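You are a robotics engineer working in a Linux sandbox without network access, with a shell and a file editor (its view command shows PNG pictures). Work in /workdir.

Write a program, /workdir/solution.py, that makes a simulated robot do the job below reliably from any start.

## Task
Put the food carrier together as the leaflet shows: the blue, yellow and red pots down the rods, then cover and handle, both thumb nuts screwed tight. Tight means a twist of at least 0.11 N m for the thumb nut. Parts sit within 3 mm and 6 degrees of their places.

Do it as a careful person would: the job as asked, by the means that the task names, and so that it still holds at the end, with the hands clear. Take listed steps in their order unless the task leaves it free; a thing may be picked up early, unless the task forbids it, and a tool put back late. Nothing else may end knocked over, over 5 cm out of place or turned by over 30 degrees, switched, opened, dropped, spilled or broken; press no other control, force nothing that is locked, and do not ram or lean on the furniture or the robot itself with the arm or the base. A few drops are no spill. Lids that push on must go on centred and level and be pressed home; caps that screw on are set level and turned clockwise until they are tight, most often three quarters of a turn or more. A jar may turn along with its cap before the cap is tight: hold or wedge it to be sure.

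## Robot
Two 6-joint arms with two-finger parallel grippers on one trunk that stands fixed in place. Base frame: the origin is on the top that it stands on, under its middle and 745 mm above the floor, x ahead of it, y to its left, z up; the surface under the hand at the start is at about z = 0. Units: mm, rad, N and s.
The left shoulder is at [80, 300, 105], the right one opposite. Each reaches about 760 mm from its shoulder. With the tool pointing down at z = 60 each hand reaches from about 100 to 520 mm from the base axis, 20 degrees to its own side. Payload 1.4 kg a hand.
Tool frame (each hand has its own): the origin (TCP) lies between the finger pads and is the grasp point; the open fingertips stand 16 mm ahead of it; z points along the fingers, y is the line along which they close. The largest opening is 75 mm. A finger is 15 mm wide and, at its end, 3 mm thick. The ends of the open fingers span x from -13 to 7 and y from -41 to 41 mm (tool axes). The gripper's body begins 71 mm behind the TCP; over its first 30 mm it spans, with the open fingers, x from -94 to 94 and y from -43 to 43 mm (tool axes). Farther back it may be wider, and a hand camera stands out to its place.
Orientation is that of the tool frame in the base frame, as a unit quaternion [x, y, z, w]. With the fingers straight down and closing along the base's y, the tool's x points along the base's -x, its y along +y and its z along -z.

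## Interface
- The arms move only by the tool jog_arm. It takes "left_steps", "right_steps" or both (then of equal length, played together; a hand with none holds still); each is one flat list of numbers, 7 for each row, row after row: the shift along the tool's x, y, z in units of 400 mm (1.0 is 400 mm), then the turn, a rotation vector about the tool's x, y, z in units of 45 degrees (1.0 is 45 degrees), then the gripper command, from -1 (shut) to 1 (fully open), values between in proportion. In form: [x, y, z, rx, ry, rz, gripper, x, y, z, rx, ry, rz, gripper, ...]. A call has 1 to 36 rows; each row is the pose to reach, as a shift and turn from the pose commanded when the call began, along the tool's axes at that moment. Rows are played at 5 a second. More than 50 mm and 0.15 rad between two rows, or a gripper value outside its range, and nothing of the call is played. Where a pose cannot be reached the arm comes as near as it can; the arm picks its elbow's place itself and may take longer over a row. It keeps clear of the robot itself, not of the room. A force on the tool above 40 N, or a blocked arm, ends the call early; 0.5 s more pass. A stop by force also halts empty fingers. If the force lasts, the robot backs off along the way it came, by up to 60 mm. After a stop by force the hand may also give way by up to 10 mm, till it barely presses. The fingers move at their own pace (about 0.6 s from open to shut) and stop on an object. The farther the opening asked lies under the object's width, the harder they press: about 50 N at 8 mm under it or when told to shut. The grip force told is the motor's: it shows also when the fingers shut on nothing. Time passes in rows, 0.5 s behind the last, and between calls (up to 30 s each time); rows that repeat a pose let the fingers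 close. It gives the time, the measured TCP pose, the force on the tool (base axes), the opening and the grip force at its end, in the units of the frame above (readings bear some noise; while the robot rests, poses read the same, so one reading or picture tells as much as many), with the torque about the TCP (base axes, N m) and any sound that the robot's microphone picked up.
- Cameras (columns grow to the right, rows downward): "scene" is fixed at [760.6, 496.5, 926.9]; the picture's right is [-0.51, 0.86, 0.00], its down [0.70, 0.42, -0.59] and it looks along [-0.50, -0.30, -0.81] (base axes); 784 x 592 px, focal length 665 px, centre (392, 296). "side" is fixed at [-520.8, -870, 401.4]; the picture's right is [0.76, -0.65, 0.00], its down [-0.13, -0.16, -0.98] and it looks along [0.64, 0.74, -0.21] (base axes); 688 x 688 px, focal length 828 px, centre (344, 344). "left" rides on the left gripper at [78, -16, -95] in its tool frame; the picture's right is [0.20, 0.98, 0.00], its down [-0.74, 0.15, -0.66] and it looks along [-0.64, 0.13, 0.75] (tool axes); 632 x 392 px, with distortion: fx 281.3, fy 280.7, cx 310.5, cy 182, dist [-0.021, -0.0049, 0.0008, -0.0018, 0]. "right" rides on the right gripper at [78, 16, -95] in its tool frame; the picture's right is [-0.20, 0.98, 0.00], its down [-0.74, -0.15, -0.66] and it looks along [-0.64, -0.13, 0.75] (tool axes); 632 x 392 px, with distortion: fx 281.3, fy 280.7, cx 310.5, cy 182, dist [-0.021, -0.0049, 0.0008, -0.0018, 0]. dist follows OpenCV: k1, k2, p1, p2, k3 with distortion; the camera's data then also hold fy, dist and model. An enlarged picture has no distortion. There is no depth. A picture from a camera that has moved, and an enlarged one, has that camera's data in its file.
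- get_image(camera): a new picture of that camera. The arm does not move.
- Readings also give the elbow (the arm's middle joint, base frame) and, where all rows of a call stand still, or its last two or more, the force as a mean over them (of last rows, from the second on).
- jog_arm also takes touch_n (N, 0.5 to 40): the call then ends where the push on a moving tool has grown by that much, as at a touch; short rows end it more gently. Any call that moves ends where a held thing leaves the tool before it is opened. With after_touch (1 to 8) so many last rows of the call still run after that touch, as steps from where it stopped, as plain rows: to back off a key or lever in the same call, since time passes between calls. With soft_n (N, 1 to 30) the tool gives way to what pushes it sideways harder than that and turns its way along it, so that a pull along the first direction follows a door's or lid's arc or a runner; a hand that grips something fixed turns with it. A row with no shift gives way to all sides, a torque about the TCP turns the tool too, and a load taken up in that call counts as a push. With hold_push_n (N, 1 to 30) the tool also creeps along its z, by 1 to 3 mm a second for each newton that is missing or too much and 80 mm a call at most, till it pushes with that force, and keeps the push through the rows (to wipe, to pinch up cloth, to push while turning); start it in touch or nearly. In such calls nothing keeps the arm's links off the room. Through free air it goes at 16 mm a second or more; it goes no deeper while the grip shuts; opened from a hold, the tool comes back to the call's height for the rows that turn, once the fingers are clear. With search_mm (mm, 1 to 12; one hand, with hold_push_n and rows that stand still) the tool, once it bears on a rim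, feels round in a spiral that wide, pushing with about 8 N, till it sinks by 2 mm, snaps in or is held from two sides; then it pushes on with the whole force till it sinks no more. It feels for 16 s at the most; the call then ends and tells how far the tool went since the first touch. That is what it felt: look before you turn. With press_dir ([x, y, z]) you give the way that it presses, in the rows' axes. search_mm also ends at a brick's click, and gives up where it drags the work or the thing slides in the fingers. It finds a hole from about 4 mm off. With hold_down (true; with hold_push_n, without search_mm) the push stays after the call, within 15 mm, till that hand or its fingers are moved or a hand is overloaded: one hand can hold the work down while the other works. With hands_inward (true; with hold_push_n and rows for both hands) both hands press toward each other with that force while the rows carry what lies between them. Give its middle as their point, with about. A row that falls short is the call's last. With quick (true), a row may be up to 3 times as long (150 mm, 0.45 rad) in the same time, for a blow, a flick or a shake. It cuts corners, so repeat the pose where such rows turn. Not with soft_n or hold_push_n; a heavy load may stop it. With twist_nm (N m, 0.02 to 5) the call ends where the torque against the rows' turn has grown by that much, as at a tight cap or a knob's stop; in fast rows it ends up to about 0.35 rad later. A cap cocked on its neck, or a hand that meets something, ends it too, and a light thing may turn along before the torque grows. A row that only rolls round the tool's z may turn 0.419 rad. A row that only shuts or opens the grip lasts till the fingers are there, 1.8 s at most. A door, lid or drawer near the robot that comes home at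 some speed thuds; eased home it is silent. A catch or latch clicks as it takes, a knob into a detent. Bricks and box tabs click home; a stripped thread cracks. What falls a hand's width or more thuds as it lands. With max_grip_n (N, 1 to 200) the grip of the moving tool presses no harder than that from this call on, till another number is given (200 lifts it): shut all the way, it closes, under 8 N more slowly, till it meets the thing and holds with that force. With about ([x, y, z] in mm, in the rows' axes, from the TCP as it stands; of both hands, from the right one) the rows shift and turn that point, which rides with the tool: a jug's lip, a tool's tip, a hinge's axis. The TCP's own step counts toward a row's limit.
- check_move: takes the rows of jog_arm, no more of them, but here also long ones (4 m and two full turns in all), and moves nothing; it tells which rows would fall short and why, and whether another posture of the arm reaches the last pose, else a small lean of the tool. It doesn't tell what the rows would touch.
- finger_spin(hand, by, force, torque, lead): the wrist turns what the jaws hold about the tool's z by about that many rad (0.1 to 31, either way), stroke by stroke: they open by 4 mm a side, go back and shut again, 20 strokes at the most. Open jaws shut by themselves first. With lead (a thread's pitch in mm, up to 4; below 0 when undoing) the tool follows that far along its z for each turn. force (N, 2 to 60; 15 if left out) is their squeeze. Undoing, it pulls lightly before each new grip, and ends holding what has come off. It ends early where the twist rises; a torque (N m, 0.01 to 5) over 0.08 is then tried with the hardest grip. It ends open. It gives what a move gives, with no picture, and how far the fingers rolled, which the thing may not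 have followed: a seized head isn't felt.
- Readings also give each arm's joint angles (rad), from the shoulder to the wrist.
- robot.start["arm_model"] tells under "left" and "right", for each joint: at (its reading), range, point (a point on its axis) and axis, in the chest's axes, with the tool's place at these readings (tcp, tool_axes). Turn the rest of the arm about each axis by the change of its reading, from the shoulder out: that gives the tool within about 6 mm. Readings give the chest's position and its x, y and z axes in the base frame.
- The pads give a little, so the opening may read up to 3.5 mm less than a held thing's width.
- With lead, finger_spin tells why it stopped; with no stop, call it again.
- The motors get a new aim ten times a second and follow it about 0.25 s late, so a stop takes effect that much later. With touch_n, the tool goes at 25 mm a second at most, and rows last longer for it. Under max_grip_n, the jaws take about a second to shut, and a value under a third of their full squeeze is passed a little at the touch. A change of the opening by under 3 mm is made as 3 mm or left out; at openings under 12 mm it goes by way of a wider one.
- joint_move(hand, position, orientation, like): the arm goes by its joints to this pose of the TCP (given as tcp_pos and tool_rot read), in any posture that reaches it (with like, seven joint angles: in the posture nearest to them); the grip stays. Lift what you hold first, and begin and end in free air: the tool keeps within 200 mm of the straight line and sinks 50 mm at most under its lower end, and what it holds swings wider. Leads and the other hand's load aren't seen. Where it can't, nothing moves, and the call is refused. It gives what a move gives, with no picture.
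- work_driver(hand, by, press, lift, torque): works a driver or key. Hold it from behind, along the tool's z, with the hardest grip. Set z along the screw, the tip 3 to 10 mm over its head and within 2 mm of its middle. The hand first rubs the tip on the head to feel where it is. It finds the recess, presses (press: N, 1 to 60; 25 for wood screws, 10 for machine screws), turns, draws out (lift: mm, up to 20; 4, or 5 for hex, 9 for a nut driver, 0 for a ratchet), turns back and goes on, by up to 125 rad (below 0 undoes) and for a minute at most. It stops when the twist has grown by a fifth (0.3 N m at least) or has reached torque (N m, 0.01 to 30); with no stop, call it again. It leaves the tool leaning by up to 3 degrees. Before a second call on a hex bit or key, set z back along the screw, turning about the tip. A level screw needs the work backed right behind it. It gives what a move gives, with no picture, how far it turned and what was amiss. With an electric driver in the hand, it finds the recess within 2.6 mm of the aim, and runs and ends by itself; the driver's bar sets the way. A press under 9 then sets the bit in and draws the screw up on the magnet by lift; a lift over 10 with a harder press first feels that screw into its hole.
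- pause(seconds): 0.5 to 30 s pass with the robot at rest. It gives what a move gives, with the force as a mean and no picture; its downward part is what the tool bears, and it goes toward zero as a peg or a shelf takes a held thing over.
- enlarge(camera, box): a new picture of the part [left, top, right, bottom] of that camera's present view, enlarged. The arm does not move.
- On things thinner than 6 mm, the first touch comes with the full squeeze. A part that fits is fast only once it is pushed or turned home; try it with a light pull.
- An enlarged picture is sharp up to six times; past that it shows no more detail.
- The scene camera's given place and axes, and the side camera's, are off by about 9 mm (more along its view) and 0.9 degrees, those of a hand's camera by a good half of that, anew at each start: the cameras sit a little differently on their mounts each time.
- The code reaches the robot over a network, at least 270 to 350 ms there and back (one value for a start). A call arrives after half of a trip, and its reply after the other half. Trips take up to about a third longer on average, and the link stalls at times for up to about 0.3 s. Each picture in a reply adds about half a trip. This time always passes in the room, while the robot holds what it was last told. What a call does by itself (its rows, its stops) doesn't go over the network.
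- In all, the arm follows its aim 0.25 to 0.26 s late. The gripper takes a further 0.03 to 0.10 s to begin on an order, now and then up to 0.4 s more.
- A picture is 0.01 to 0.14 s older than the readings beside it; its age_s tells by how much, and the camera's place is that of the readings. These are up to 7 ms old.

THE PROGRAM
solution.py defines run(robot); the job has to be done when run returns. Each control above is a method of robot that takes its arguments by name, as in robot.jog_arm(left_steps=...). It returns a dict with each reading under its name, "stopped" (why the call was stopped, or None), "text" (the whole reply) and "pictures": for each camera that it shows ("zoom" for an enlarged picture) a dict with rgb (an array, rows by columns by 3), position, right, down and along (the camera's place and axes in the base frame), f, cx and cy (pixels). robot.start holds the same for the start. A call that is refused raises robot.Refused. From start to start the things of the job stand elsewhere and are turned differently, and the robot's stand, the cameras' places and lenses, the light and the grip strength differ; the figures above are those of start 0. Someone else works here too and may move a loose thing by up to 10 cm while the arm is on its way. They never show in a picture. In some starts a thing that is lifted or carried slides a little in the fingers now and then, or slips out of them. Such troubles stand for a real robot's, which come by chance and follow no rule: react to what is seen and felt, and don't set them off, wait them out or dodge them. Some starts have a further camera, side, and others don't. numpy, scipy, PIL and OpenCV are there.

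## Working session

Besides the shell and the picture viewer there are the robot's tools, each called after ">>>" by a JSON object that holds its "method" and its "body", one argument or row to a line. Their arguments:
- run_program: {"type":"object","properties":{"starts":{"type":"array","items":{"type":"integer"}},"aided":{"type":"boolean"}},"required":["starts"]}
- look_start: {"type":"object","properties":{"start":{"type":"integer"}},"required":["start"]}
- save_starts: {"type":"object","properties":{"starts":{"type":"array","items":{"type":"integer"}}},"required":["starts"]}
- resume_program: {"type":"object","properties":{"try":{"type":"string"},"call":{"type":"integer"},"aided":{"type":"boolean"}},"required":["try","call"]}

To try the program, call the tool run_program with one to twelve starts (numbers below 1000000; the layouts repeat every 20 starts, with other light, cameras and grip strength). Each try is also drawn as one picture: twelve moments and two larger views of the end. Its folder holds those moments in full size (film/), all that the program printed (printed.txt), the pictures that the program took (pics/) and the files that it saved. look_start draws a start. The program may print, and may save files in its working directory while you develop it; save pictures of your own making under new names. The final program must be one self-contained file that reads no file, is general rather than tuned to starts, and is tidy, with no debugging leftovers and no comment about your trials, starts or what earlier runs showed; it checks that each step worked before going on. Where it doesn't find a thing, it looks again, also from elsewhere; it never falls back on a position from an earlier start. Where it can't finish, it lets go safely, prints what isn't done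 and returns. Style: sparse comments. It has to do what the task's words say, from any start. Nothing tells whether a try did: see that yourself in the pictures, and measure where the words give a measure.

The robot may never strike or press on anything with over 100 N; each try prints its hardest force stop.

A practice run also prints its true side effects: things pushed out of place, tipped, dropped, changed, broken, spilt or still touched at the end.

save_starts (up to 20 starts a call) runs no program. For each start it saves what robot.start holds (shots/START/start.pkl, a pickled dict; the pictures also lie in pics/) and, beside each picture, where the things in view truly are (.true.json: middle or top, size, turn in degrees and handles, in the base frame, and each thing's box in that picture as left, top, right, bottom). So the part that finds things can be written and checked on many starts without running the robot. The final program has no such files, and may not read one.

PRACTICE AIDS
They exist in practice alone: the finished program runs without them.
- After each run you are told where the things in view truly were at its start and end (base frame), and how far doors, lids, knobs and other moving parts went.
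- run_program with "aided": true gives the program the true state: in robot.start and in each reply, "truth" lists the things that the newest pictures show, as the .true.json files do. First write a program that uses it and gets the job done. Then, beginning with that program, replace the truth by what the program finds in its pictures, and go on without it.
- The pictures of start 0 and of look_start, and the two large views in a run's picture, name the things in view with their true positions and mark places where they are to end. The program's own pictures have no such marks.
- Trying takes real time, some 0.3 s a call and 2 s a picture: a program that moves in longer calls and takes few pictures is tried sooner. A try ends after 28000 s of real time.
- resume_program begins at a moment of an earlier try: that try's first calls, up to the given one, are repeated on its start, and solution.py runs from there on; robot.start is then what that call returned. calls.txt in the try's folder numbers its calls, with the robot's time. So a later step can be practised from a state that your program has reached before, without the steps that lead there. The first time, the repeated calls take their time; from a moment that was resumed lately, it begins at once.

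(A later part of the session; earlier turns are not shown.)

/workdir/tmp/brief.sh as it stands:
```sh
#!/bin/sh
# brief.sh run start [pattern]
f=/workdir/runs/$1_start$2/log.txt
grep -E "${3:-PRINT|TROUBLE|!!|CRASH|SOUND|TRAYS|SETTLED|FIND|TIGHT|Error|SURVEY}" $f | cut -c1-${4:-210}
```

```bash
cd /workdir; cp -r src tmp/src_v9; for s in 276 262 265 274 921 923 926; do echo "== $s"; tmp/brief.sh 041 $s "PRINT|CRASH|SABOTAGE |STAYED F|TINTS after|SOUND|FIND C" 125 | cut -c7- | grep -v "put together"; done
```

```text
== 276
c51 TINTS after [('blue pot', '1.64', 4.0), ('yellow pot', '0.63', 3.0), ('red pot', '0.34', 4.0)]
c68 PRINT blue pot: the left arm was stopped in row 5 (left hand): the held thing left the tool; the commanded pose is 
c214 PRINT cover: it is no longer where it was
c296 SABOTAGE swing 24
c375 STAYED False (7.7 -30.2 133.4 yaw 23.9 tilt 2.6) (408.4 180.3 133.3 yaw 129.7 tilt 2.6) TRUE [414.0, 179.0, 161.0]
c375 PRINT handle: it has left its place
c443 PRINT first thumb nut: the left arm was stopped in row 7 (left hand): the held thing left the tool; the commanded 
== 262
c18 TINTS after [('blue pot', '2.40', 12.0), ('yellow pot', '0.59', 10.0), ('red pot', '0.39', 7.0)]
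c236 SABOTAGE swing 16
c422 STAYED False (3.0 -18.6 135.7 yaw 16.0 tilt 2.6) (395.3 96.6 135.7 yaw 19.7 tilt 2.5) TRUE [392.0, 101.0, 161.0] y
c422 PRINT handle: it has left its place
== 265
c27 TINTS after [('blue pot', '1.79', 5.0), ('yellow pot', '0.63', 2.0), ('red pot', '0.37', 3.0)]
c252 SABOTAGE swing -9
c347 STAYED False (2.2 10.9 135.0 yaw -9.2 tilt 2.4) (389.8 127.2 135.0 yaw 0.4 tilt 2.5) TRUE [384.0, 128.0, 162.0] ya
c347 PRINT handle: it has left its place
== 274
c18 TINTS after [('blue pot', '1.67', 3.0), ('yellow pot', '0.59', 5.0), ('red pot', '0.21', 4.0)]
c262 SABOTAGE swing -16
c415 STAYED False (3.6 16.5 138.2 yaw -15.8 tilt 2.5) (373.0 148.1 138.1 yaw 67.6 tilt 2.6) TRUE [373.0, 146.0, 161.0] 
c415 PRINT handle: it has left its place
== 921
c27 TINTS after [('blue pot', '1.91', 4.0), ('yellow pot', '0.65', 1.0), ('red pot', '0.35', 1.0)]
c228 SABOTAGE swing 9
c323 STAYED False (1.2 -10.6 135.2 yaw 8.9 tilt 2.5) (402.4 166.7 135.2 yaw 117.1 tilt 2.6) TRUE [400.0, 169.0, 162.0] 
c323 PRINT handle: it has left its place
== 923
c22 TINTS after [('blue pot', '2.69', 14.0), ('yellow pot', '0.84', 19.0), ('red pot', '0.37', 17.0)]
c52 FIND CARRIER
c56 PRINT blue pot: the carrier was not where it had been
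c69 FIND CARRIER
c73 PRINT blue pot: the carrier was not where it had been
c297 SABOTAGE swing 16
c419 STAYED False (0.5 -18.4 136.2 yaw 15.9 tilt 3.1) (429.8 175.6 136.0 yaw 95.7 tilt 3.1) TRUE [420.0, 172.0, 161.0] 
c419 PRINT handle: it has left its place
c489 PRINT first thumb nut: it is no longer where it was
== 926
c46 TINTS after [('blue pot', '1.63', 6.0), ('yellow pot', '0.61', 8.0), ('red pot', '0.42', 8.0)]
c227 PRINT cover: the right arm was stopped in row 4 (right hand): the held thing left the tool; the commanded pose is 
c290 SABOTAGE swing 16
c391 STAYED False (3.7 -21.4 137.3 yaw 15.8 tilt 2.7) (393.0 108.7 137.1 yaw 113.2 tilt 2.7) TRUE [388.0, 103.0, 161.0]
c391 PRINT handle: it has left its place
c402 SOUND ['heard: thud']
c402 PRINT first thumb nut: the left arm was stopped in row 5 (left hand): the held thing left the tool; the commanded 
c530 PRINT first thumb nut: the fingers did not close on it
```

```bash
cd /workdir && cat build.sh && ./build.sh && wc -l solution.py && grep -n "hook\|sabot\|log(\|open(\|DEBUG\|pickle" solution.py | head -20; diff -r src tmp/src_v9 && echo same
```

```text
#!/bin/sh
# build.sh [extra files]: solution.py = src/*.py + extras
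cd /workdir; cat src/*.py "$@" > solution.py; python3 -m py_compile solution.py
2159 solution.py
same
```

```bash
cd /workdir && cat src/a_base.py src/b_see.py
```

```text
import contextlib
import functools
import itertools
import math

import cv2
import numpy as np
from scipy import ndimage
from scipy.linalg import block_diag
from scipy.spatial import ConvexHull
from scipy.spatial.distance import cdist
from scipy.spatial.transform import Rotation

UP = np.array([0.0, 0.0, 1.0])
SIDE = {"left": 1, "right": -1}
OTHER = {"left": "right", "right": "left"}
JOINT_LOW = np.array([-2.583, -1.535, 0.035, -1.535, -1.535, -2.059])
JOINT_HIGH = np.array([2.583, 2.059, 3.054, 1.535, 1.535, 2.059])


# ---------------------------------------------------------------- geometry

def turn(v):
    return cv2.Rodrigues(np.asarray(v, float))[0]


def rotvec(R):
    return Rotation.from_matrix(R).as_rotvec()


def rx(a):
    c, s = math.cos(a), math.sin(a)
    return np.array([[1, 0, 0], [0, c, -s], [0, s, c]])


def ry(a):
    c, s = math.cos(a), math.sin(a)
    return np.array([[c, 0, s], [0, 1, 0], [-s, 0, c]])


def rz(a):
    c, s = math.cos(a), math.sin(a)
    return np.array([[c, -s, 0], [s, c, 0], [0, 0, 1]])


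def pose(p=(0, 0, 0), R=None):
    T = np.eye(4)
    T[:3, 3] = p
    if R is not None:
        T[:3, :3] = R
    return T


def inv(T):
    return pose(-T[:3, :3].T @ T[:3, 3], T[:3, :3].T)


def at(T, p):
    return np.asarray(p, float) @ T[:3, :3].T + T[:3, 3]


def shifted(T, d):
    return pose(T[:3, 3] + d, T[:3, :3])


def turned(T, v, about):
    R = turn(v)
    return pose(about + R @ (T[:3, 3] - about), R @ T[:3, :3])


def blend(A, B, t):
    R = A[:3, :3] @ turn(t * rotvec(A[:3, :3].T @ B[:3, :3]))
    return pose(A[:3, 3] + t * (B[:3, 3] - A[:3, 3]), R)


def gap(A, B):
    return norm(A[:3, 3] - B[:3, 3]), norm(rotvec(A[:3, :3].T @ B[:3, :3]))


def carry(r):
    """Turns a small shift and turn about a point into the same motion about the point r beyond it."""
    M = np.eye(6)
    M[:3, 3:] = np.cross(r, np.eye(3))
    return M


def norm(v):
    return float(np.linalg.norm(v))


def unit(v):
    return np.asarray(v, float) / norm(v)


def wrap(a, period=2 * math.pi):
    return (a + period / 2) % period - period / 2


def degrees(*span):
    return np.radians(np.arange(*span))


def yaw_of(T):
    return math.atan2(T[1, 0], T[0, 0])


def tilt_of(T):
    return math.acos(max(-1.0, min(1.0, T[2, 2])))


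# -------------------------------------------------------------- kinematics
# Joints: base yaw, shoulder, elbow, wrist pitch, wrist yaw, roll; the same signs for both arms.

def links(hand, q):
    frames = [pose([60, 300 * SIDE[hand], 105], rz(q[0]))]
    for offset, R in (([20, 0, 0], ry(q[1])), ([0, 0, 264], ry(q[2])), ([-60, 0, 245], ry(q[3])),
                      ([0, 0, 74.1], rx(q[4])), ([0, 0, 0], rz(q[5])), ([44, 0, 166.25], None)):
        frames.append(frames[-1] @ pose(offset, R))
    return frames


def forward(hand, q):
    return links(hand, q)[-1]


def inverse(hand, T):
    """Joint angles for a tool pose, regardless of their limits; None beyond the arm's length."""
    w = at(T, [-44, 0, -166.25]) - [60, 300 * SIDE[hand], 105]
    q0 = math.atan2(w[1], w[0])
    M = rz(-q0) @ T[:3, :3]
    q4 = -math.asin(max(-1.0, min(1.0, M[1, 2])))
    pitch = math.atan2(M[0, 2], M[2, 2]) % (2 * math.pi)
    q5 = math.atan2(M[1, 0], M[1, 1])
    r = math.hypot(w[0], w[1]) - 20 - 74.1 * math.sin(pitch)
    h = w[2] - 74.1 * math.cos(pitch)
    fore = math.hypot(60, 245)
    c = (r * r + h * h - 264 ** 2 - fore ** 2) / (2 * 264 * fore)
    if abs(c) > 1:
        return None
    bend = math.acos(c)
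    q1 = math.atan2(r, h) - math.atan2(fore * math.sin(bend), 264 + fore * c)
    q2 = bend + math.atan2(60, 245)
    return np.array([q0, q1, q2, wrap(pitch - q1 - q2), q4, q5])


def slack(q):
    """How far a posture is from the nearest joint limit or from a stretched elbow."""
    if q is None:
        return -1.0
    return float(min((q - JOINT_LOW).min(), (JOINT_HIGH - q).min(), q[2] - 0.55))


# ------------------------------------------------------------------ vision
# Parts are found by fitting the outlines of their models to colour edges.

ANY, DARK, LIGHT, GREY = range(4)
NEAR, FAR = -1, 1
GOOD = 0.6


def hull(points, grow=0.0):
    planes = np.unique(ConvexHull(np.asarray(points, float)).equations.round(5), axis=0)
    planes[:, 3] -= grow
    return planes


def drum(x, r, z0, z1, sides=12):
    a = np.arange(sides) * 2 * math.pi / sides
    return [(x + r * math.cos(t), r * math.sin(t), z) for t in a for z in (z0, z1)]


def brick(xs, ys, zs):
    return [(x, y, z) for x in xs for y in ys for z in zs]


class Shape:
    """A model: outline samples, solids that hide things, upright posts to steer clear of, balls that fill it."""

    def __init__(self, posts=(), balls=(), rough=0.0):
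        # Columns: centre, tangent, inward, tube radius, weight, look of the inner side, only on which side.
        self.rows = np.zeros((0, 13))
        self.rough = rough
        # If it is round but for its lugs, how far out they begin.
        self.lugs = math.inf
        self.solids = []
        self.posts = np.array(posts, float)
        self.balls = np.array(balls, float)
        # The ways it can lie on a top, upright first: its pose there and the turns that look different.
        self.rests = [(np.eye(4), degrees(0, 180, 5))]

    @property
    def size(self):
        return norm(np.ptp(self.rows[:, :3], axis=0))

    def add(self, centres, tangents, inward, radius, weight, look, only=0):
        n = len(centres)
        cols = [centres, np.broadcast_to(tangents, (n, 3)), np.broadcast_to(inward, (n, 3)),
                np.tile([radius, weight, look, only], (n, 1))]
        self.rows = np.vstack([self.rows, np.hstack(cols)])

    def ring(self, x, z, r, n, weight=1.0, look=ANY, tube=0.0, facing=0.0, span=math.pi, only=0):
        a = facing + span * ((np.arange(n) + 0.5) * 2 / n - 1)
        out = np.c_[np.cos(a), np.sin(a), 0 * a]
        for radius in ((tube, -tube) if tube and not only else (tube,)):
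            self.add([x, 0, z] + r * out, np.cross(UP, out), -out, radius, weight, look, only)

    def line(self, a, b, n, weight=1.0, look=ANY, tube=0.0, inward=(0, 0, 0)):
        a, b = np.array(a, float), np.array(b, float)
        centres = a + np.outer((np.arange(n) + 0.5) / n, b - a)
        for radius in ((tube, -tube) if tube else (0.0,)):
            self.add(centres, unit(b - a), inward, radius, weight, look)

    def solid(self, points, grow=-0.4):
        self.solids.append(hull(points, grow))

    def blocks(self, T):
        return [(T, planes) for planes in self.solids]

    def outline(self, eye):
        """Points, tangents and inward directions of the outline as seen from eye (own frame), and which are in sight."""
        c, t, inward, radius = self.rows[:, :3], self.rows[:, 3:6], self.rows[:, 6:9], self.rows[:, 9:10]
        v = eye - c
        v -= t * (v * t).sum(1, keepdims=True)
        d = np.linalg.norm(v, axis=1, keepdims=True) + 1e-9
        v /= d
        s = np.minimum(np.abs(radius) / d, 1.0)
        side = np.cross(t, v) * np.sign(radius)
        P = c + np.abs(radius) * (side * np.sqrt(1 - s * s) + v * s)
        seen = self.rows[:, 12] * ((eye - P) * inward).sum(1) >= 0
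        return P, t, np.where(radius != 0, -side, inward), seen & ~hidden(P, eye, self.blocks(np.eye(4)))


def spread(xy, z, tilt, yaw):
    return np.diag(np.square([xy, xy, z, tilt, tilt, yaw]))


def nudge(T, d):
    return pose(T[:3, 3] + d[:3], turn(d[3:]) @ T[:3, :3])


def drift(T, start):
    return np.r_[T[:3, 3] - start[:3, 3], rotvec(T[:3, :3] @ start[:3, :3].T)]


def camera_pose(pic):
    u, _, vt = np.linalg.svd(np.c_[pic["right"], pic["down"], pic["along"]])
    return pose(pic["position"], u @ vt)


def colour_planes(rgb, blur):
    r, g, b = cv2.split(cv2.GaussianBlur(rgb.astype(np.float32), (0, 0), blur))
    return cv2.merge([(r + g + b) / 3, 1.1 * (r - b), 1.1 * (g - (r + b) / 2)])


def sample(image, uv):
    uv = uv.astype(np.float32)
    return cv2.remap(image, uv[..., 0], uv[..., 1], cv2.INTER_LINEAR, borderMode=cv2.BORDER_REPLICATE)


class Lens:
    """A pinhole camera at pose T."""

    def __init__(self, pic):
        self.T = camera_pose(pic)
        self.f = np.array([pic["f"], pic.get("fy", pic["f"])], float)
        self.c = np.array([pic["cx"], pic["cy"]], float) - 0.5
        self.size = np.array(np.shape(pic["rgb"])[1::-1])

    def project(self, X):
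        x = at(inv(self.T), X)
        z = np.maximum(x[..., 2:], 1.0)
        return x[..., :2] / z * self.f + self.c, z[..., 0]

    def shows(self, X, border=3):
        uv, depth = self.project(X)
        return (depth > 20) & (uv > border).all(-1) & (uv < self.size - 1 - border).all(-1)


class View(Lens):
    """An undistorted picture; blocks are convex solids that hide things in it."""

    def __init__(self, pic):
        super().__init__(pic)
        self.blocks = []
        self.rgb = np.asarray(pic["rgb"])
        self.image = colour_planes(self.rgb, 0.8)
        self.grain = float(np.median(np.linalg.norm(self.image[::4, 2:] - self.image[::4, :-2], axis=-1))) / 2


def hidden(X, eye, blocks):
    out = np.zeros(len(X), bool)
    for T, planes in blocks:
        back = inv(T)
        start = at(back, X) @ planes[:, :3].T + planes[:, 3]
        end = planes[:, :3] @ at(back, eye) + planes[:, 3]
        t = start / np.where(start == end, 1e-9, start - end)
        enter = np.where(start > 0, np.where(end > 0, 2.0, t), 0.0).max(1)
        leave = np.where((start <= 0) & (end > 0), t, 1.0).min(1)
        out |= enter < leave
    return out


class Trace:
    """The visible outline of a shape at pose T in a view, and the edges found across it."""

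    def __init__(self, view, shape, T):
        self.view, self.shape, self.T = view, shape, T
        eye = view.T[:3, 3]
        rows = shape.rows
        P, t, inward, keep = shape.outline(at(inv(T), eye))
        X, R = at(T, P), T[:3, :3]
        uv, depth = view.project(X)
        along = view.project(X + 0.1 * t @ R.T)[0] - uv
        length = np.linalg.norm(along, axis=1) + 1e-9
        along /= length[:, None]
        normal = np.c_[along[:, 1], -along[:, 0]]
        normal[((view.project(X + 0.1 * inward @ R.T)[0] - uv) * normal).sum(1) > 0] *= -1
        scale = view.f[0] / depth
        squash = np.minimum(length / (0.1 * scale), 1.0)
        keep &= squash > 0.2
        whole = rows[keep, 10].sum()
        keep &= view.shows(X)
        keep[keep] = ~hidden(X[keep], eye, view.blocks)
        self.share = rows[keep, 10].sum() / (whole + 1e-9)
        lug = np.abs(rows[:, 0]) > shape.lugs
        keep &= ~lug | (rows[keep & lug, 10].sum() > 15)
        self.lug = lug[keep]
        self.P, self.uv, self.along, self.normal = P[keep], uv[keep], along[keep], normal[keep]
        self.scale = scale[keep]
        self.weight = rows[keep, 10] * squash[keep]
        self.look = rows[keep, 11]
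        self.match = np.zeros(len(self.P))

    def response(self, grad, level, grain):
        """Edge strength from the colour change going outward, by the look that the inner side should have."""
        look = self.look.reshape((-1,) + (1,) * (grad.ndim - 2))
        size = np.sqrt(np.maximum((grad * grad).sum(-1) - 2.5 * grain * grain, 0))
        light = grad[..., 0]
        warmer = grad[..., 1] - light * level[..., 1] / (level[..., 0] + 5)
        size = np.select([look == DARK, look == LIGHT, look == GREY],
                         [np.where(light > 0, size, 0.25 * size), np.where(light < 0, size, 0.25 * size),
                          np.where(warmer > 0, size, 0.5 * size)], size)
        return size / (level[..., 0] + 25)

    def find_edges(self, reach):
        """Keeps the strongest few edges within reach (mm) of every sample."""
        reach = max(3.0, reach * np.median(self.scale))
        stride = max(1.0, reach / 36)
        across = stride * np.arange(-int(reach / stride) - 2, int(reach / stride) + 3)
        uv = self.uv[:, None] + across[None, :, None] * self.normal[:, None]
        profile = sum(sample(self.view.image, uv + k * self.along[:, None]) for k in (-1.5, 0, 1.5)) / 3
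        s = self.response((profile[:, 2:] - profile[:, :-2]) / 2, profile[:, 1:-1], self.view.grain)
        a, b, c = s[:, :-2], s[:, 1:-1], s[:, 2:]
        peak = np.where((b > a) & (b >= c), b, 0.0)
        offset = across[2:-2] + stride * np.clip(0.5 * (a - c) / np.minimum(a - 2 * b + c, -1e-9), -0.5, 0.5)
        best = np.argsort(-peak, axis=1)[:, :4]
        self.offset = np.take_along_axis(offset, best, 1)
        strength = np.take_along_axis(peak, best, 1)
        self.strength = strength ** 2 / (strength ** 2 + 0.025 ** 2) * np.sqrt(strength / (strength[:, :1] + 1e-9))

    def terms(self, blur):
        """Residuals (px), weights and gradients by the pose, edges being assigned within blur (mm)."""
        view = self.view
        X = at(self.T, self.P)
        uv, depth = view.project(X)
        miss = ((uv - self.uv) * self.normal).sum(1)[:, None] - self.offset
        sigma = np.hypot(math.hypot(blur, self.shape.rough) * self.scale, 0.7)
        p = self.strength * np.exp(-0.5 * (miss / sigma[:, None]) ** 2)
        total = p.sum(1) + 1e-9
        self.match = total / (total + 0.15)
        a = np.c_[self.normal * view.f, -(self.normal * (uv - view.c)).sum(1)] / depth[:, None] @ view.T[:3, :3].T
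        noise = np.hypot(0.25 * self.scale, 0.8)
        return (p * miss).sum(1) / total, self.weight * self.match / noise ** 2, np.c_[a, np.cross(X - self.T[:3, 3], a)]

    def matched(self, which=slice(None)):
        return float((self.weight * self.match)[which].sum() / (self.weight[which].sum() + 2.0))

    def quality(self):
        return min(self.matched(), self.matched(self.lug) + 0.15 if self.lug.any() else 1)

    def whole(self):
        """Whether enough is in sight to tell the turn about the shape's axis."""
        return self.shape.lugs == math.inf or self.lug.any()

    def worth(self):
        return self.quality() + 0.04 * self.whole() - 0.003 * self.surprise ** 2

    def shifts(self, reach, count):
        """The few shifts (px), up to reach, at which the outline matches the picture best."""
        step = max(1.0, reach / 22, 0.5 * np.median(self.scale))
        level = cv2.GaussianBlur(self.view.image, (0, 0), 0.6 * step)
        n = int(reach / step) + 1
        grid = step * np.stack(np.meshgrid(*[np.arange(-n, n + 1)] * 2), -1)
        uv = self.uv[:, None] + grid.reshape(1, -1, 2)
        y, x, base = (sample(im, uv) for im in (*np.gradient(level, axis=(0, 1)), level))
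        across = self.response(x * self.normal[:, :1, None] + y * self.normal[:, 1:, None], base, 0.0)
        askew = np.linalg.norm(x * self.along[:, :1, None] + y * self.along[:, 1:, None], axis=-1)
        s = np.maximum(across - 1.5 * askew / (base[..., 0] + 25), 0) * (0.5 + 0.5 * step)
        return [grid[k] for k in peaks((self.weight @ (s / (s + 0.04))).reshape(grid.shape[:2]), count)]


def peaks(score, count, apart=5):
    found = np.argwhere(score == ndimage.maximum_filter(score, apart))
    return [tuple(k) for k in found[np.argsort(-score[tuple(found.T)])][:count]]


def fit(view, shape, T, prior, cov, reach):
    """Moves the shape from T onto edges up to reach (mm) away, under a Gaussian prior; returns the last trace."""
    info = np.linalg.inv(cov)
    for r in [reach] + [r for r in (6.0, 3.0, 1.5) if r < reach * 0.7] + [0.8]:
        trace = Trace(view, shape, T)
        trace.cov, trace.surprise = cov, 0.0
        if len(trace.P) < 12:
            break
        trace.find_edges(1.5 * r)
        for blur in r * np.array([0.6, 0.5, 0.42, 0.35, 0.3, 0.25, 0.25]):
            miss, w, J = trace.terms(blur)
            w = w / (1 + blur * blur)
            H = info + J.T @ (J * w[:, None])
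            trace.T = T = nudge(T, -np.linalg.solve(H, info @ drift(T, prior) + J.T @ (w * miss)))
        d = drift(T, prior)
        trace.cov, trace.surprise = np.linalg.inv(H), math.sqrt(d @ info @ d)
    return trace


def respun(trace, prior, cov):
    """Tries a round shape at other turns about its axis if its lugs do not match."""
    axis = trace.T[:3, 2]
    span = min(3 * math.sqrt(axis @ cov[3:, 3:] @ axis), math.pi / 2)
    if trace.shape.lugs == math.inf or span < 0.04 or trace.matched(~trace.lug) < GOOD or trace.matched(trace.lug) > GOOD:
        return trace
    others = [fit(trace.view, trace.shape, trace.T @ pose(R=rz(a)), prior, cov, 4.0)
              for a in np.linspace(-span, span, 2 + int(span / 0.05))]
    return max([trace] + [t for t in others if t.matched(t.lug) > GOOD], key=Trace.worth)


def lock(view, shape, T, cov):
    """The best fit of a shape that is expected at T with that covariance."""
    first = Trace(view, shape, T)
    if len(first.P) < 12:
        return fit(view, shape, T, T, cov, 1.0)
    middle = at(T, first.P).mean(0)
    lever = view.T[:3, :2].T @ carry(middle - T[:3, 3])[:3]
    sideways = lever @ cov @ lever.T
    wander = 3 * math.sqrt(np.linalg.eigvalsh(sideways)[-1])
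    twist = 2.5 * math.sqrt(np.linalg.eigvalsh(cov[3:, 3:])[-1]) * np.linalg.norm(np.ptp(first.P, axis=0)) / 2
    scale = np.median(first.scale)
    steps, reach = [np.zeros(6)], min(wander + twist, 8.0)
    if wander > 2.5:
        steps = [cov @ lever.T @ np.linalg.solve(sideways, shift / scale) for shift in first.shifts(wander * scale, 3)]
        reach = np.clip(twist, 2.5, 8.0)
    fits = [fit(view, shape, nudge(T, d), T, cov, max(reach, 1.5)) for d in steps]
    if twist > 4 and max(t.matched() for t in fits) < 0.72:
        steps = np.random.default_rng(0).multivariate_normal(np.zeros(6), 1.5 * cov, 12)
        fits += [fit(view, shape, nudge(T, d), T, cov, 5.0) for d in steps]
    return respun(max(fits, key=lambda t: t.matched() - 0.003 * t.surprise ** 2), T, cov)


def candidates(view, shape, rest, yaws, middle, extent, count):
    """Likely poses of a shape that lies as in rest, turned by one of the yaws, within extent (x, y) of a point."""
    eye, step = view.T[:3, 3], float(np.clip(max(extent) / 150, shape.size / 105, max(2.0, shape.size / 105)))
    half, plane, stamps = int(0.5 * shape.size / step) + 12, None, []
    for yaw in yaws:
        T = pose(middle, rz(yaw)) @ rest
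        P, t, _, keep = shape.outline(at(inv(T), eye))
        X = at(T, np.stack([P[keep], P[keep] + 0.1 * t[keep]]))
        weight = shape.rows[keep, 10]
        if plane is None:
            level = np.abs(X[1, :, 2] - X[0, :, 2]) < 0.07
            plane = np.median(np.repeat(X[0, :, 2], np.round(10 * weight * level).astype(int)))
        on_plane = (eye + (X - eye) * (plane - eye[2]) / (X[..., 2:] - eye[2]) - middle)[..., :2]
        cells = np.round(on_plane[0] / step + half).astype(int)
        weight = weight * (np.abs(X[0, :, 2] - plane) < 4.5 * (eye[2] - plane) / max(extent)) * (np.abs(cells - half) <= half).all(1)
        angle = 2 * np.arctan2(*(on_plane[1] - on_plane[0]).T[::-1])
        stamps.append(np.zeros((2 * half + 1, 2 * half + 1, 2), np.float32))
        np.add.at(stamps[-1], tuple(np.clip(cells, 0, 2 * half).T[::-1]), (weight * [np.cos(angle), np.sin(angle)]).T / (weight.sum() + 1))
    xs, ys = (c + step * np.arange(-half - int(e / step), half + int(e / step) + 1) for c, e in zip(middle, extent))
    X = np.stack(np.broadcast_arrays(xs[None], ys[:, None], plane), -1)
    uv, depth = view.project(X)
    seen = view.shows(X)
    if not seen.any():
        return []
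    flat = sample(colour_planes(view.rgb, max(0.6, 0.35 * step * view.f[0] / np.median(depth[seen]))), uv)
    gy, gx = np.gradient(flat, axis=(0, 1))
    power = (gx * gx + gy * gy).sum(-1) + (0.035 * (flat[..., 0] + 25)) ** 2
    field = np.dstack([seen * g.sum(-1) / power for g in (gy * gy - gx * gx, -2 * gx * gy)]).astype(np.float32)
    field = cv2.GaussianBlur(field, (0, 0), max(0.7, 1.0 / step))
    scores = np.array([cv2.matchTemplate(field, stamp, cv2.TM_CCORR) for stamp in stamps])
    best = scores.argmax(0)
    return [pose([xs[j + half], ys[i + half], middle[2]], rz(yaws[best[i, j]])) @ rest
            for i, j in peaks(scores.max(0), count, int(22 / step))]


def colour(trace, points):
    """The median colour of those points of a fitted shape that are in sight; (1, 1, 1) if there are too few."""
    view, X = trace.view, at(trace.T, points)
    X = X[view.shows(X) & ~hidden(X, view.T[:3, 3], trace.shape.blocks(trace.T) + view.blocks)]
    return np.median(sample(view.rgb, view.project(X)[0][None])[0], 0) + 3.0 if len(X) > 2 else np.ones(3)
```

```bash
cd /workdir && cp solution.py tmp/solution_042.py && (python3 -m pyflakes solution.py 2>&1 | head); cat src/j_run.py; grep -n "print(" solution.py | head -30
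```

```text
python3.13: No module named pyflakes
# ------------------------------------------------------------------ the job

def stack_up(cell):
    take_stock(cell)
    inspect(cell, cell.by_nearness(cell.frame.T[1, 3])[0], cell.frame)
    for part in (*cell.pots, cell.cover):
        mount(cell, part)
        cell.stack.append(part)


def top_off(cell):
    """Puts on handle and nuts. If the handle leaves a rod meanwhile, the nuts come off again."""
    def add(nut):
        cell.stack.append(cell.handle)
        mount(cell, nut)
        return stayed(cell, cell.stack.pop())

    for _ in range(3):
        mount(cell, cell.handle)
        if all(map(add, cell.nuts)):
            cell.stack.append(cell.handle)
            return
        print("handle: it has left its place")
        for nut in cell.nuts:
            unmount(cell, nut)
    raise Trouble("the handle does not stay on the rods")


def clear_away(cell):
    """Puts down whatever is still held and takes both hands away."""
    for arm in cell.arms.values():
        with contextlib.suppress(Trouble):
            if arm.load:
                set_down(cell, arm, range(len(arm.load.shape.rests)))
        with contextlib.suppress(Trouble):
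            cell.park(arm)


def run(robot):
    cell = Cell(robot)
    try:
        stack_up(cell)
        top_off(cell)
        screw_down(cell)
        twists = " and ".join(f"{tightness(nut):.2f}" for nut in cell.nuts)
        print(f"The food carrier is put together; the thumb nuts are tight at {twists} N m.")
    except (Trouble, robot.Refused) as trouble:
        loose = [p.name for p in cell.parts if cell.frame not in (p, p.parent)]
        print(f"Not done: {trouble}. Not on the rods: {', '.join(loose) or 'nothing'}. The nuts may not be tight.")
    clear_away(cell)
1863:                    print(f"{part.name}: {trouble}")
2088:            print(f"{nut.name}: {trouble}")
2132:        print("handle: it has left its place")
2155:        print(f"The food carrier is put together; the thumb nuts are tight at {twists} N m.")
2158:        print(f"Not done: {trouble}. Not on the rods: {', '.join(loose) or 'nothing'}. The nuts may not be tight.")
```

```bash
cd /workdir && cat src/i_screw.py
```

```text
# ------------------------------------------------------------ the thumb nuts
# The carrier stands loose, and its friction on the table exceeds the twist asked for. So a nut that takes
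# it along is tight, and cannot be overturned.

GAPE = 35.0
TIGHT = 0.11
TWIST_NOISE = 0.04


def tightness(nut):
    """The twist (N m) at a nut's last stops, less what the joints' friction adds to the reading."""
    return np.mean(nut.stops[-2:]) - np.median(nut.idle or [0.0])


def nut_tool(centre, heading, pitch):
    return pose(centre + 2.5 * UP) @ nut_grasp(heading, pitch)


def swing(cell, arm, nut, pitch):
    """The widest clockwise run of headings over which the open fingers can go round a nut."""
    room, centre = cell.gauge(arm, GAPE, but=[nut], beside=[]), at(cell.frame.T, [nut.end * PITCH, 0, 141])
    headings = math.atan2(*(centre - arm.seat[:3, 3])[1::-1]) + degrees(90, -91, -5)
    tools = [nut_tool(centre, heading, pitch) for heading in headings]
    runs, count = ndimage.label([rating(arm, [T, shifted(T, 7 * UP), backed(T, 30)], lambda q: room(q) - 2) > -math.inf
                                 for T in tools])
    return max([headings[runs == k + 1] for k in range(count)] + [[]], key=len)


class Screwer:
    """The hand that is best placed for a nut, at work on it."""

    def __init__(self, cell, nut):
        self.cell, self.nut = cell, nut
        self.carrier = joined(cell.stack)
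        self.sight([None])
        options = [(arm, pitch, swing(cell, arm, nut, pitch)) for arm in cell.arms.values() for pitch in degrees(15, 51, 5)]
        self.arm, self.pitch, self.swing = max(options, key=lambda option: min(len(option[2]), 26) - 8 * option[1])
        if len(self.swing) < 4:
            raise Trouble("there is no room to turn it")
        self.heading, self.gripping = self.swing[0], False

    def centre(self):
        return at(self.cell.frame.T, [self.nut.end * PITCH, 0, self.nut.local[2, 3]])

    def tool(self, heading):
        return nut_tool(self.centre(), heading, self.pitch)

    def height(self):
        """How far the nut stands above the handle's foot."""
        return self.nut.local[2, 3] - self.cell.handle.seat - 4

    def twist(self):
        """The torque against clockwise turning, about the nut's axis."""
        reply, hand = self.arm.reply, self.arm.hand
        lever = (self.arm.T[:3, 3] - self.centre()) / 1000
        return reply[hand + "_torque"][2] + np.cross(lever, reply[hand + "_wrist_force"])[2]

    def sight(self, eyes, angle=0.0):
        """Measures carrier and nut; returns how much of the nut's last turn by an angle the carrier has shared."""
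        cell, frame = self.cell, self.cell.frame
        yaw, points = yaw_of(frame.T), cell.outline([self.nut, *cell.stack[-2:]], 8 + 60 * angle)
        views = [(eye, view) for eye in eyes if (view := cell.picture(eye, points))]
        frame.loosen(TOUCHED)
        for part in cell.stack[-2:]:
            part.loosen(0.1 * SEATED)

        def agreement(T):
            covs = [cell.belief.relate(frame, cell.aim(view, eye, cell.stack))[2] for eye, view in views]
            return sum(fit(view, self.carrier, T, T, cov, 2.0).matched() for (_, view), cov in zip(views, covs))

        if angle > 0:
            ways = [turned(frame.T, -a * UP, self.centre()) for a in np.arange(0, angle + 0.025, 0.025)]
            frame.local = ways[np.argmax([agreement(T) - 0.002 * k for k, T in enumerate(ways)])]
            frame.loosen(TOUCHED)
        seen = [cell.sight_carrier(view, eye) | bool(cell.sight(view, eye, self.nut)) for eye, view in views]
        if not any(seen) and len(eyes) > 1:
            raise Trouble("the carrier is not where it was")
        return wrap(yaw - yaw_of(frame.T))

    def come(self):
        """Brings the open fingers round the nut."""
        self.cell.park(self.cell.other(self.arm))
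        self.cell.travel(self.arm, self.arm.solve(backed(self.tool(self.heading), 28)), GAPE)
        self.sight([None, self.arm])
        self.arm.glide(backed(self.tool(self.heading), 8), 8.0)

    def arc(self, heading, step, grip):
        arm = self.arm
        headings = np.linspace(self.heading, heading, 2 + int(abs(heading - self.heading) / 0.08))[1:]
        postures = [arm.solve(self.tool(h)) for h in headings]
        if min(map(slack, postures)) < 0:
            raise Trouble("it is out of reach")
        arm.play(arm.pace([arm.q] + postures, step), not self.gripping, grip)
        self.heading = heading + wrap(math.atan2(-arm.T[0, 1], arm.T[1, 1]) - heading)

    def turn(self, angle, step):
        """Turns the nut clockwise by up to an angle, with a new grip if the swing is used up."""
        if self.gripping and self.heading - self.swing[-1] < min(angle, 0.2):
            fresh = swing(self.cell, self.arm, self.nut, self.pitch)
            if len(fresh) > 3 and fresh[-1] - 0.3 < self.heading < fresh[0]:
                self.swing = fresh
            self.gripping = False
            self.arc(self.swing[0], 40.0, GAPE)
        grip = None if self.gripping else 0.0
        if not self.gripping:
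            self.sight([None, self.arm])
            self.arm.settle(self.tool(self.heading), 1.8, 2)
        before, self.gripping = self.heading, True
        self.arc(max(self.swing[-1], self.heading - angle), step, grip)
        if not holds(self.arm, self.nut):
            raise Trouble("the fingers missed it")
        return before - self.heading

    def advance(self, angle):
        self.nut.local = shifted(self.nut.local, -angle / (2 * math.pi) * THREAD_LEAD * UP)
        self.nut.loosen(spread(0.03, 0.05 * angle, 0, 0))

    def run_down(self):
        """Turns the nut down till it all but touches the handle."""
        for _ in range(120):
            left = (self.height() - 0.5) * 2 * math.pi / THREAD_LEAD
            if left < 0.4:
                return
            angle = self.turn(left, 34.0)
            self.nut.idle.append(self.twist())
            along = self.sight([None, self.arm], angle) if self.twist() > 0.18 else 0.0
            self.advance(angle - along)
            if along > 0.1 and self.height() < 2:
                return
        raise Trouble("it does not go down")

    def tighten(self, expected):
        """Turns in steps that shorten as the expected twist rises, till the carrier turns along.
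        Returns how far the nut went."""
        went = shared = twist = 0.0
        while went < 20:
            stride = np.interp(expected, [0.08, 0.17], [0.35 if self.height() > 0 else 0.21, 0.1])
            before, angle = twist, self.turn(float(stride), 10.0)
            twist, along = self.twist(), self.sight([None, self.arm], angle)
            expected = max(twist, 0.85 * expected)
            shared = shared + along if along > 0.2 * angle else 0.0
            self.advance(angle - along)
            if shared > (0.04 if twist > 0.18 else 0.14) or min(twist, before) > 0.28:
                if self.height() > 1:
                    raise Trouble("it sticks above the handle")
                self.nut.stops.append(twist)
                return went
            went += max(angle - along, 0.02)
        raise Trouble("it does not get tight")


def screw(cell, nut, job):
    """Does a job on a nut, starting over after each mishap."""
    for _ in range(6):
        try:
            screwer = Screwer(cell, nut)
            screwer.come()
            result = job(screwer)
            withdraw(screwer.arm, GAPE)
            return result
        except Trouble as trouble:
            print(f"{nut.name}: {trouble}")
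            recover(cell)
            with contextlib.suppress(Trouble):
                find_carrier(cell)
    raise Trouble(f"the {nut.name} is not tight")


def screw_down(cell):
    """Both nuts go down before either is tightened, or the cover would be levered up on the other side.
    Then each is tried with a new grip till it is tight and goes no further."""
    first, second = cell.nuts
    screw(cell, first, Screwer.run_down)
    screw(cell, second, lambda screwer: (screwer.run_down(), screwer.tighten(0.1)))
    screw(cell, first, lambda screwer: screwer.tighten(0.1))
    doubtful = [second, first]
    for _ in range(3):
        doubtful = [nut for nut in doubtful
                    if screw(cell, nut, lambda screwer: screwer.tighten(0.25)) > 0.7 or tightness(nut) < TIGHT + TWIST_NOISE]
    if doubtful:
        raise Trouble(f"the {doubtful[0].name} does not stay tight")
```

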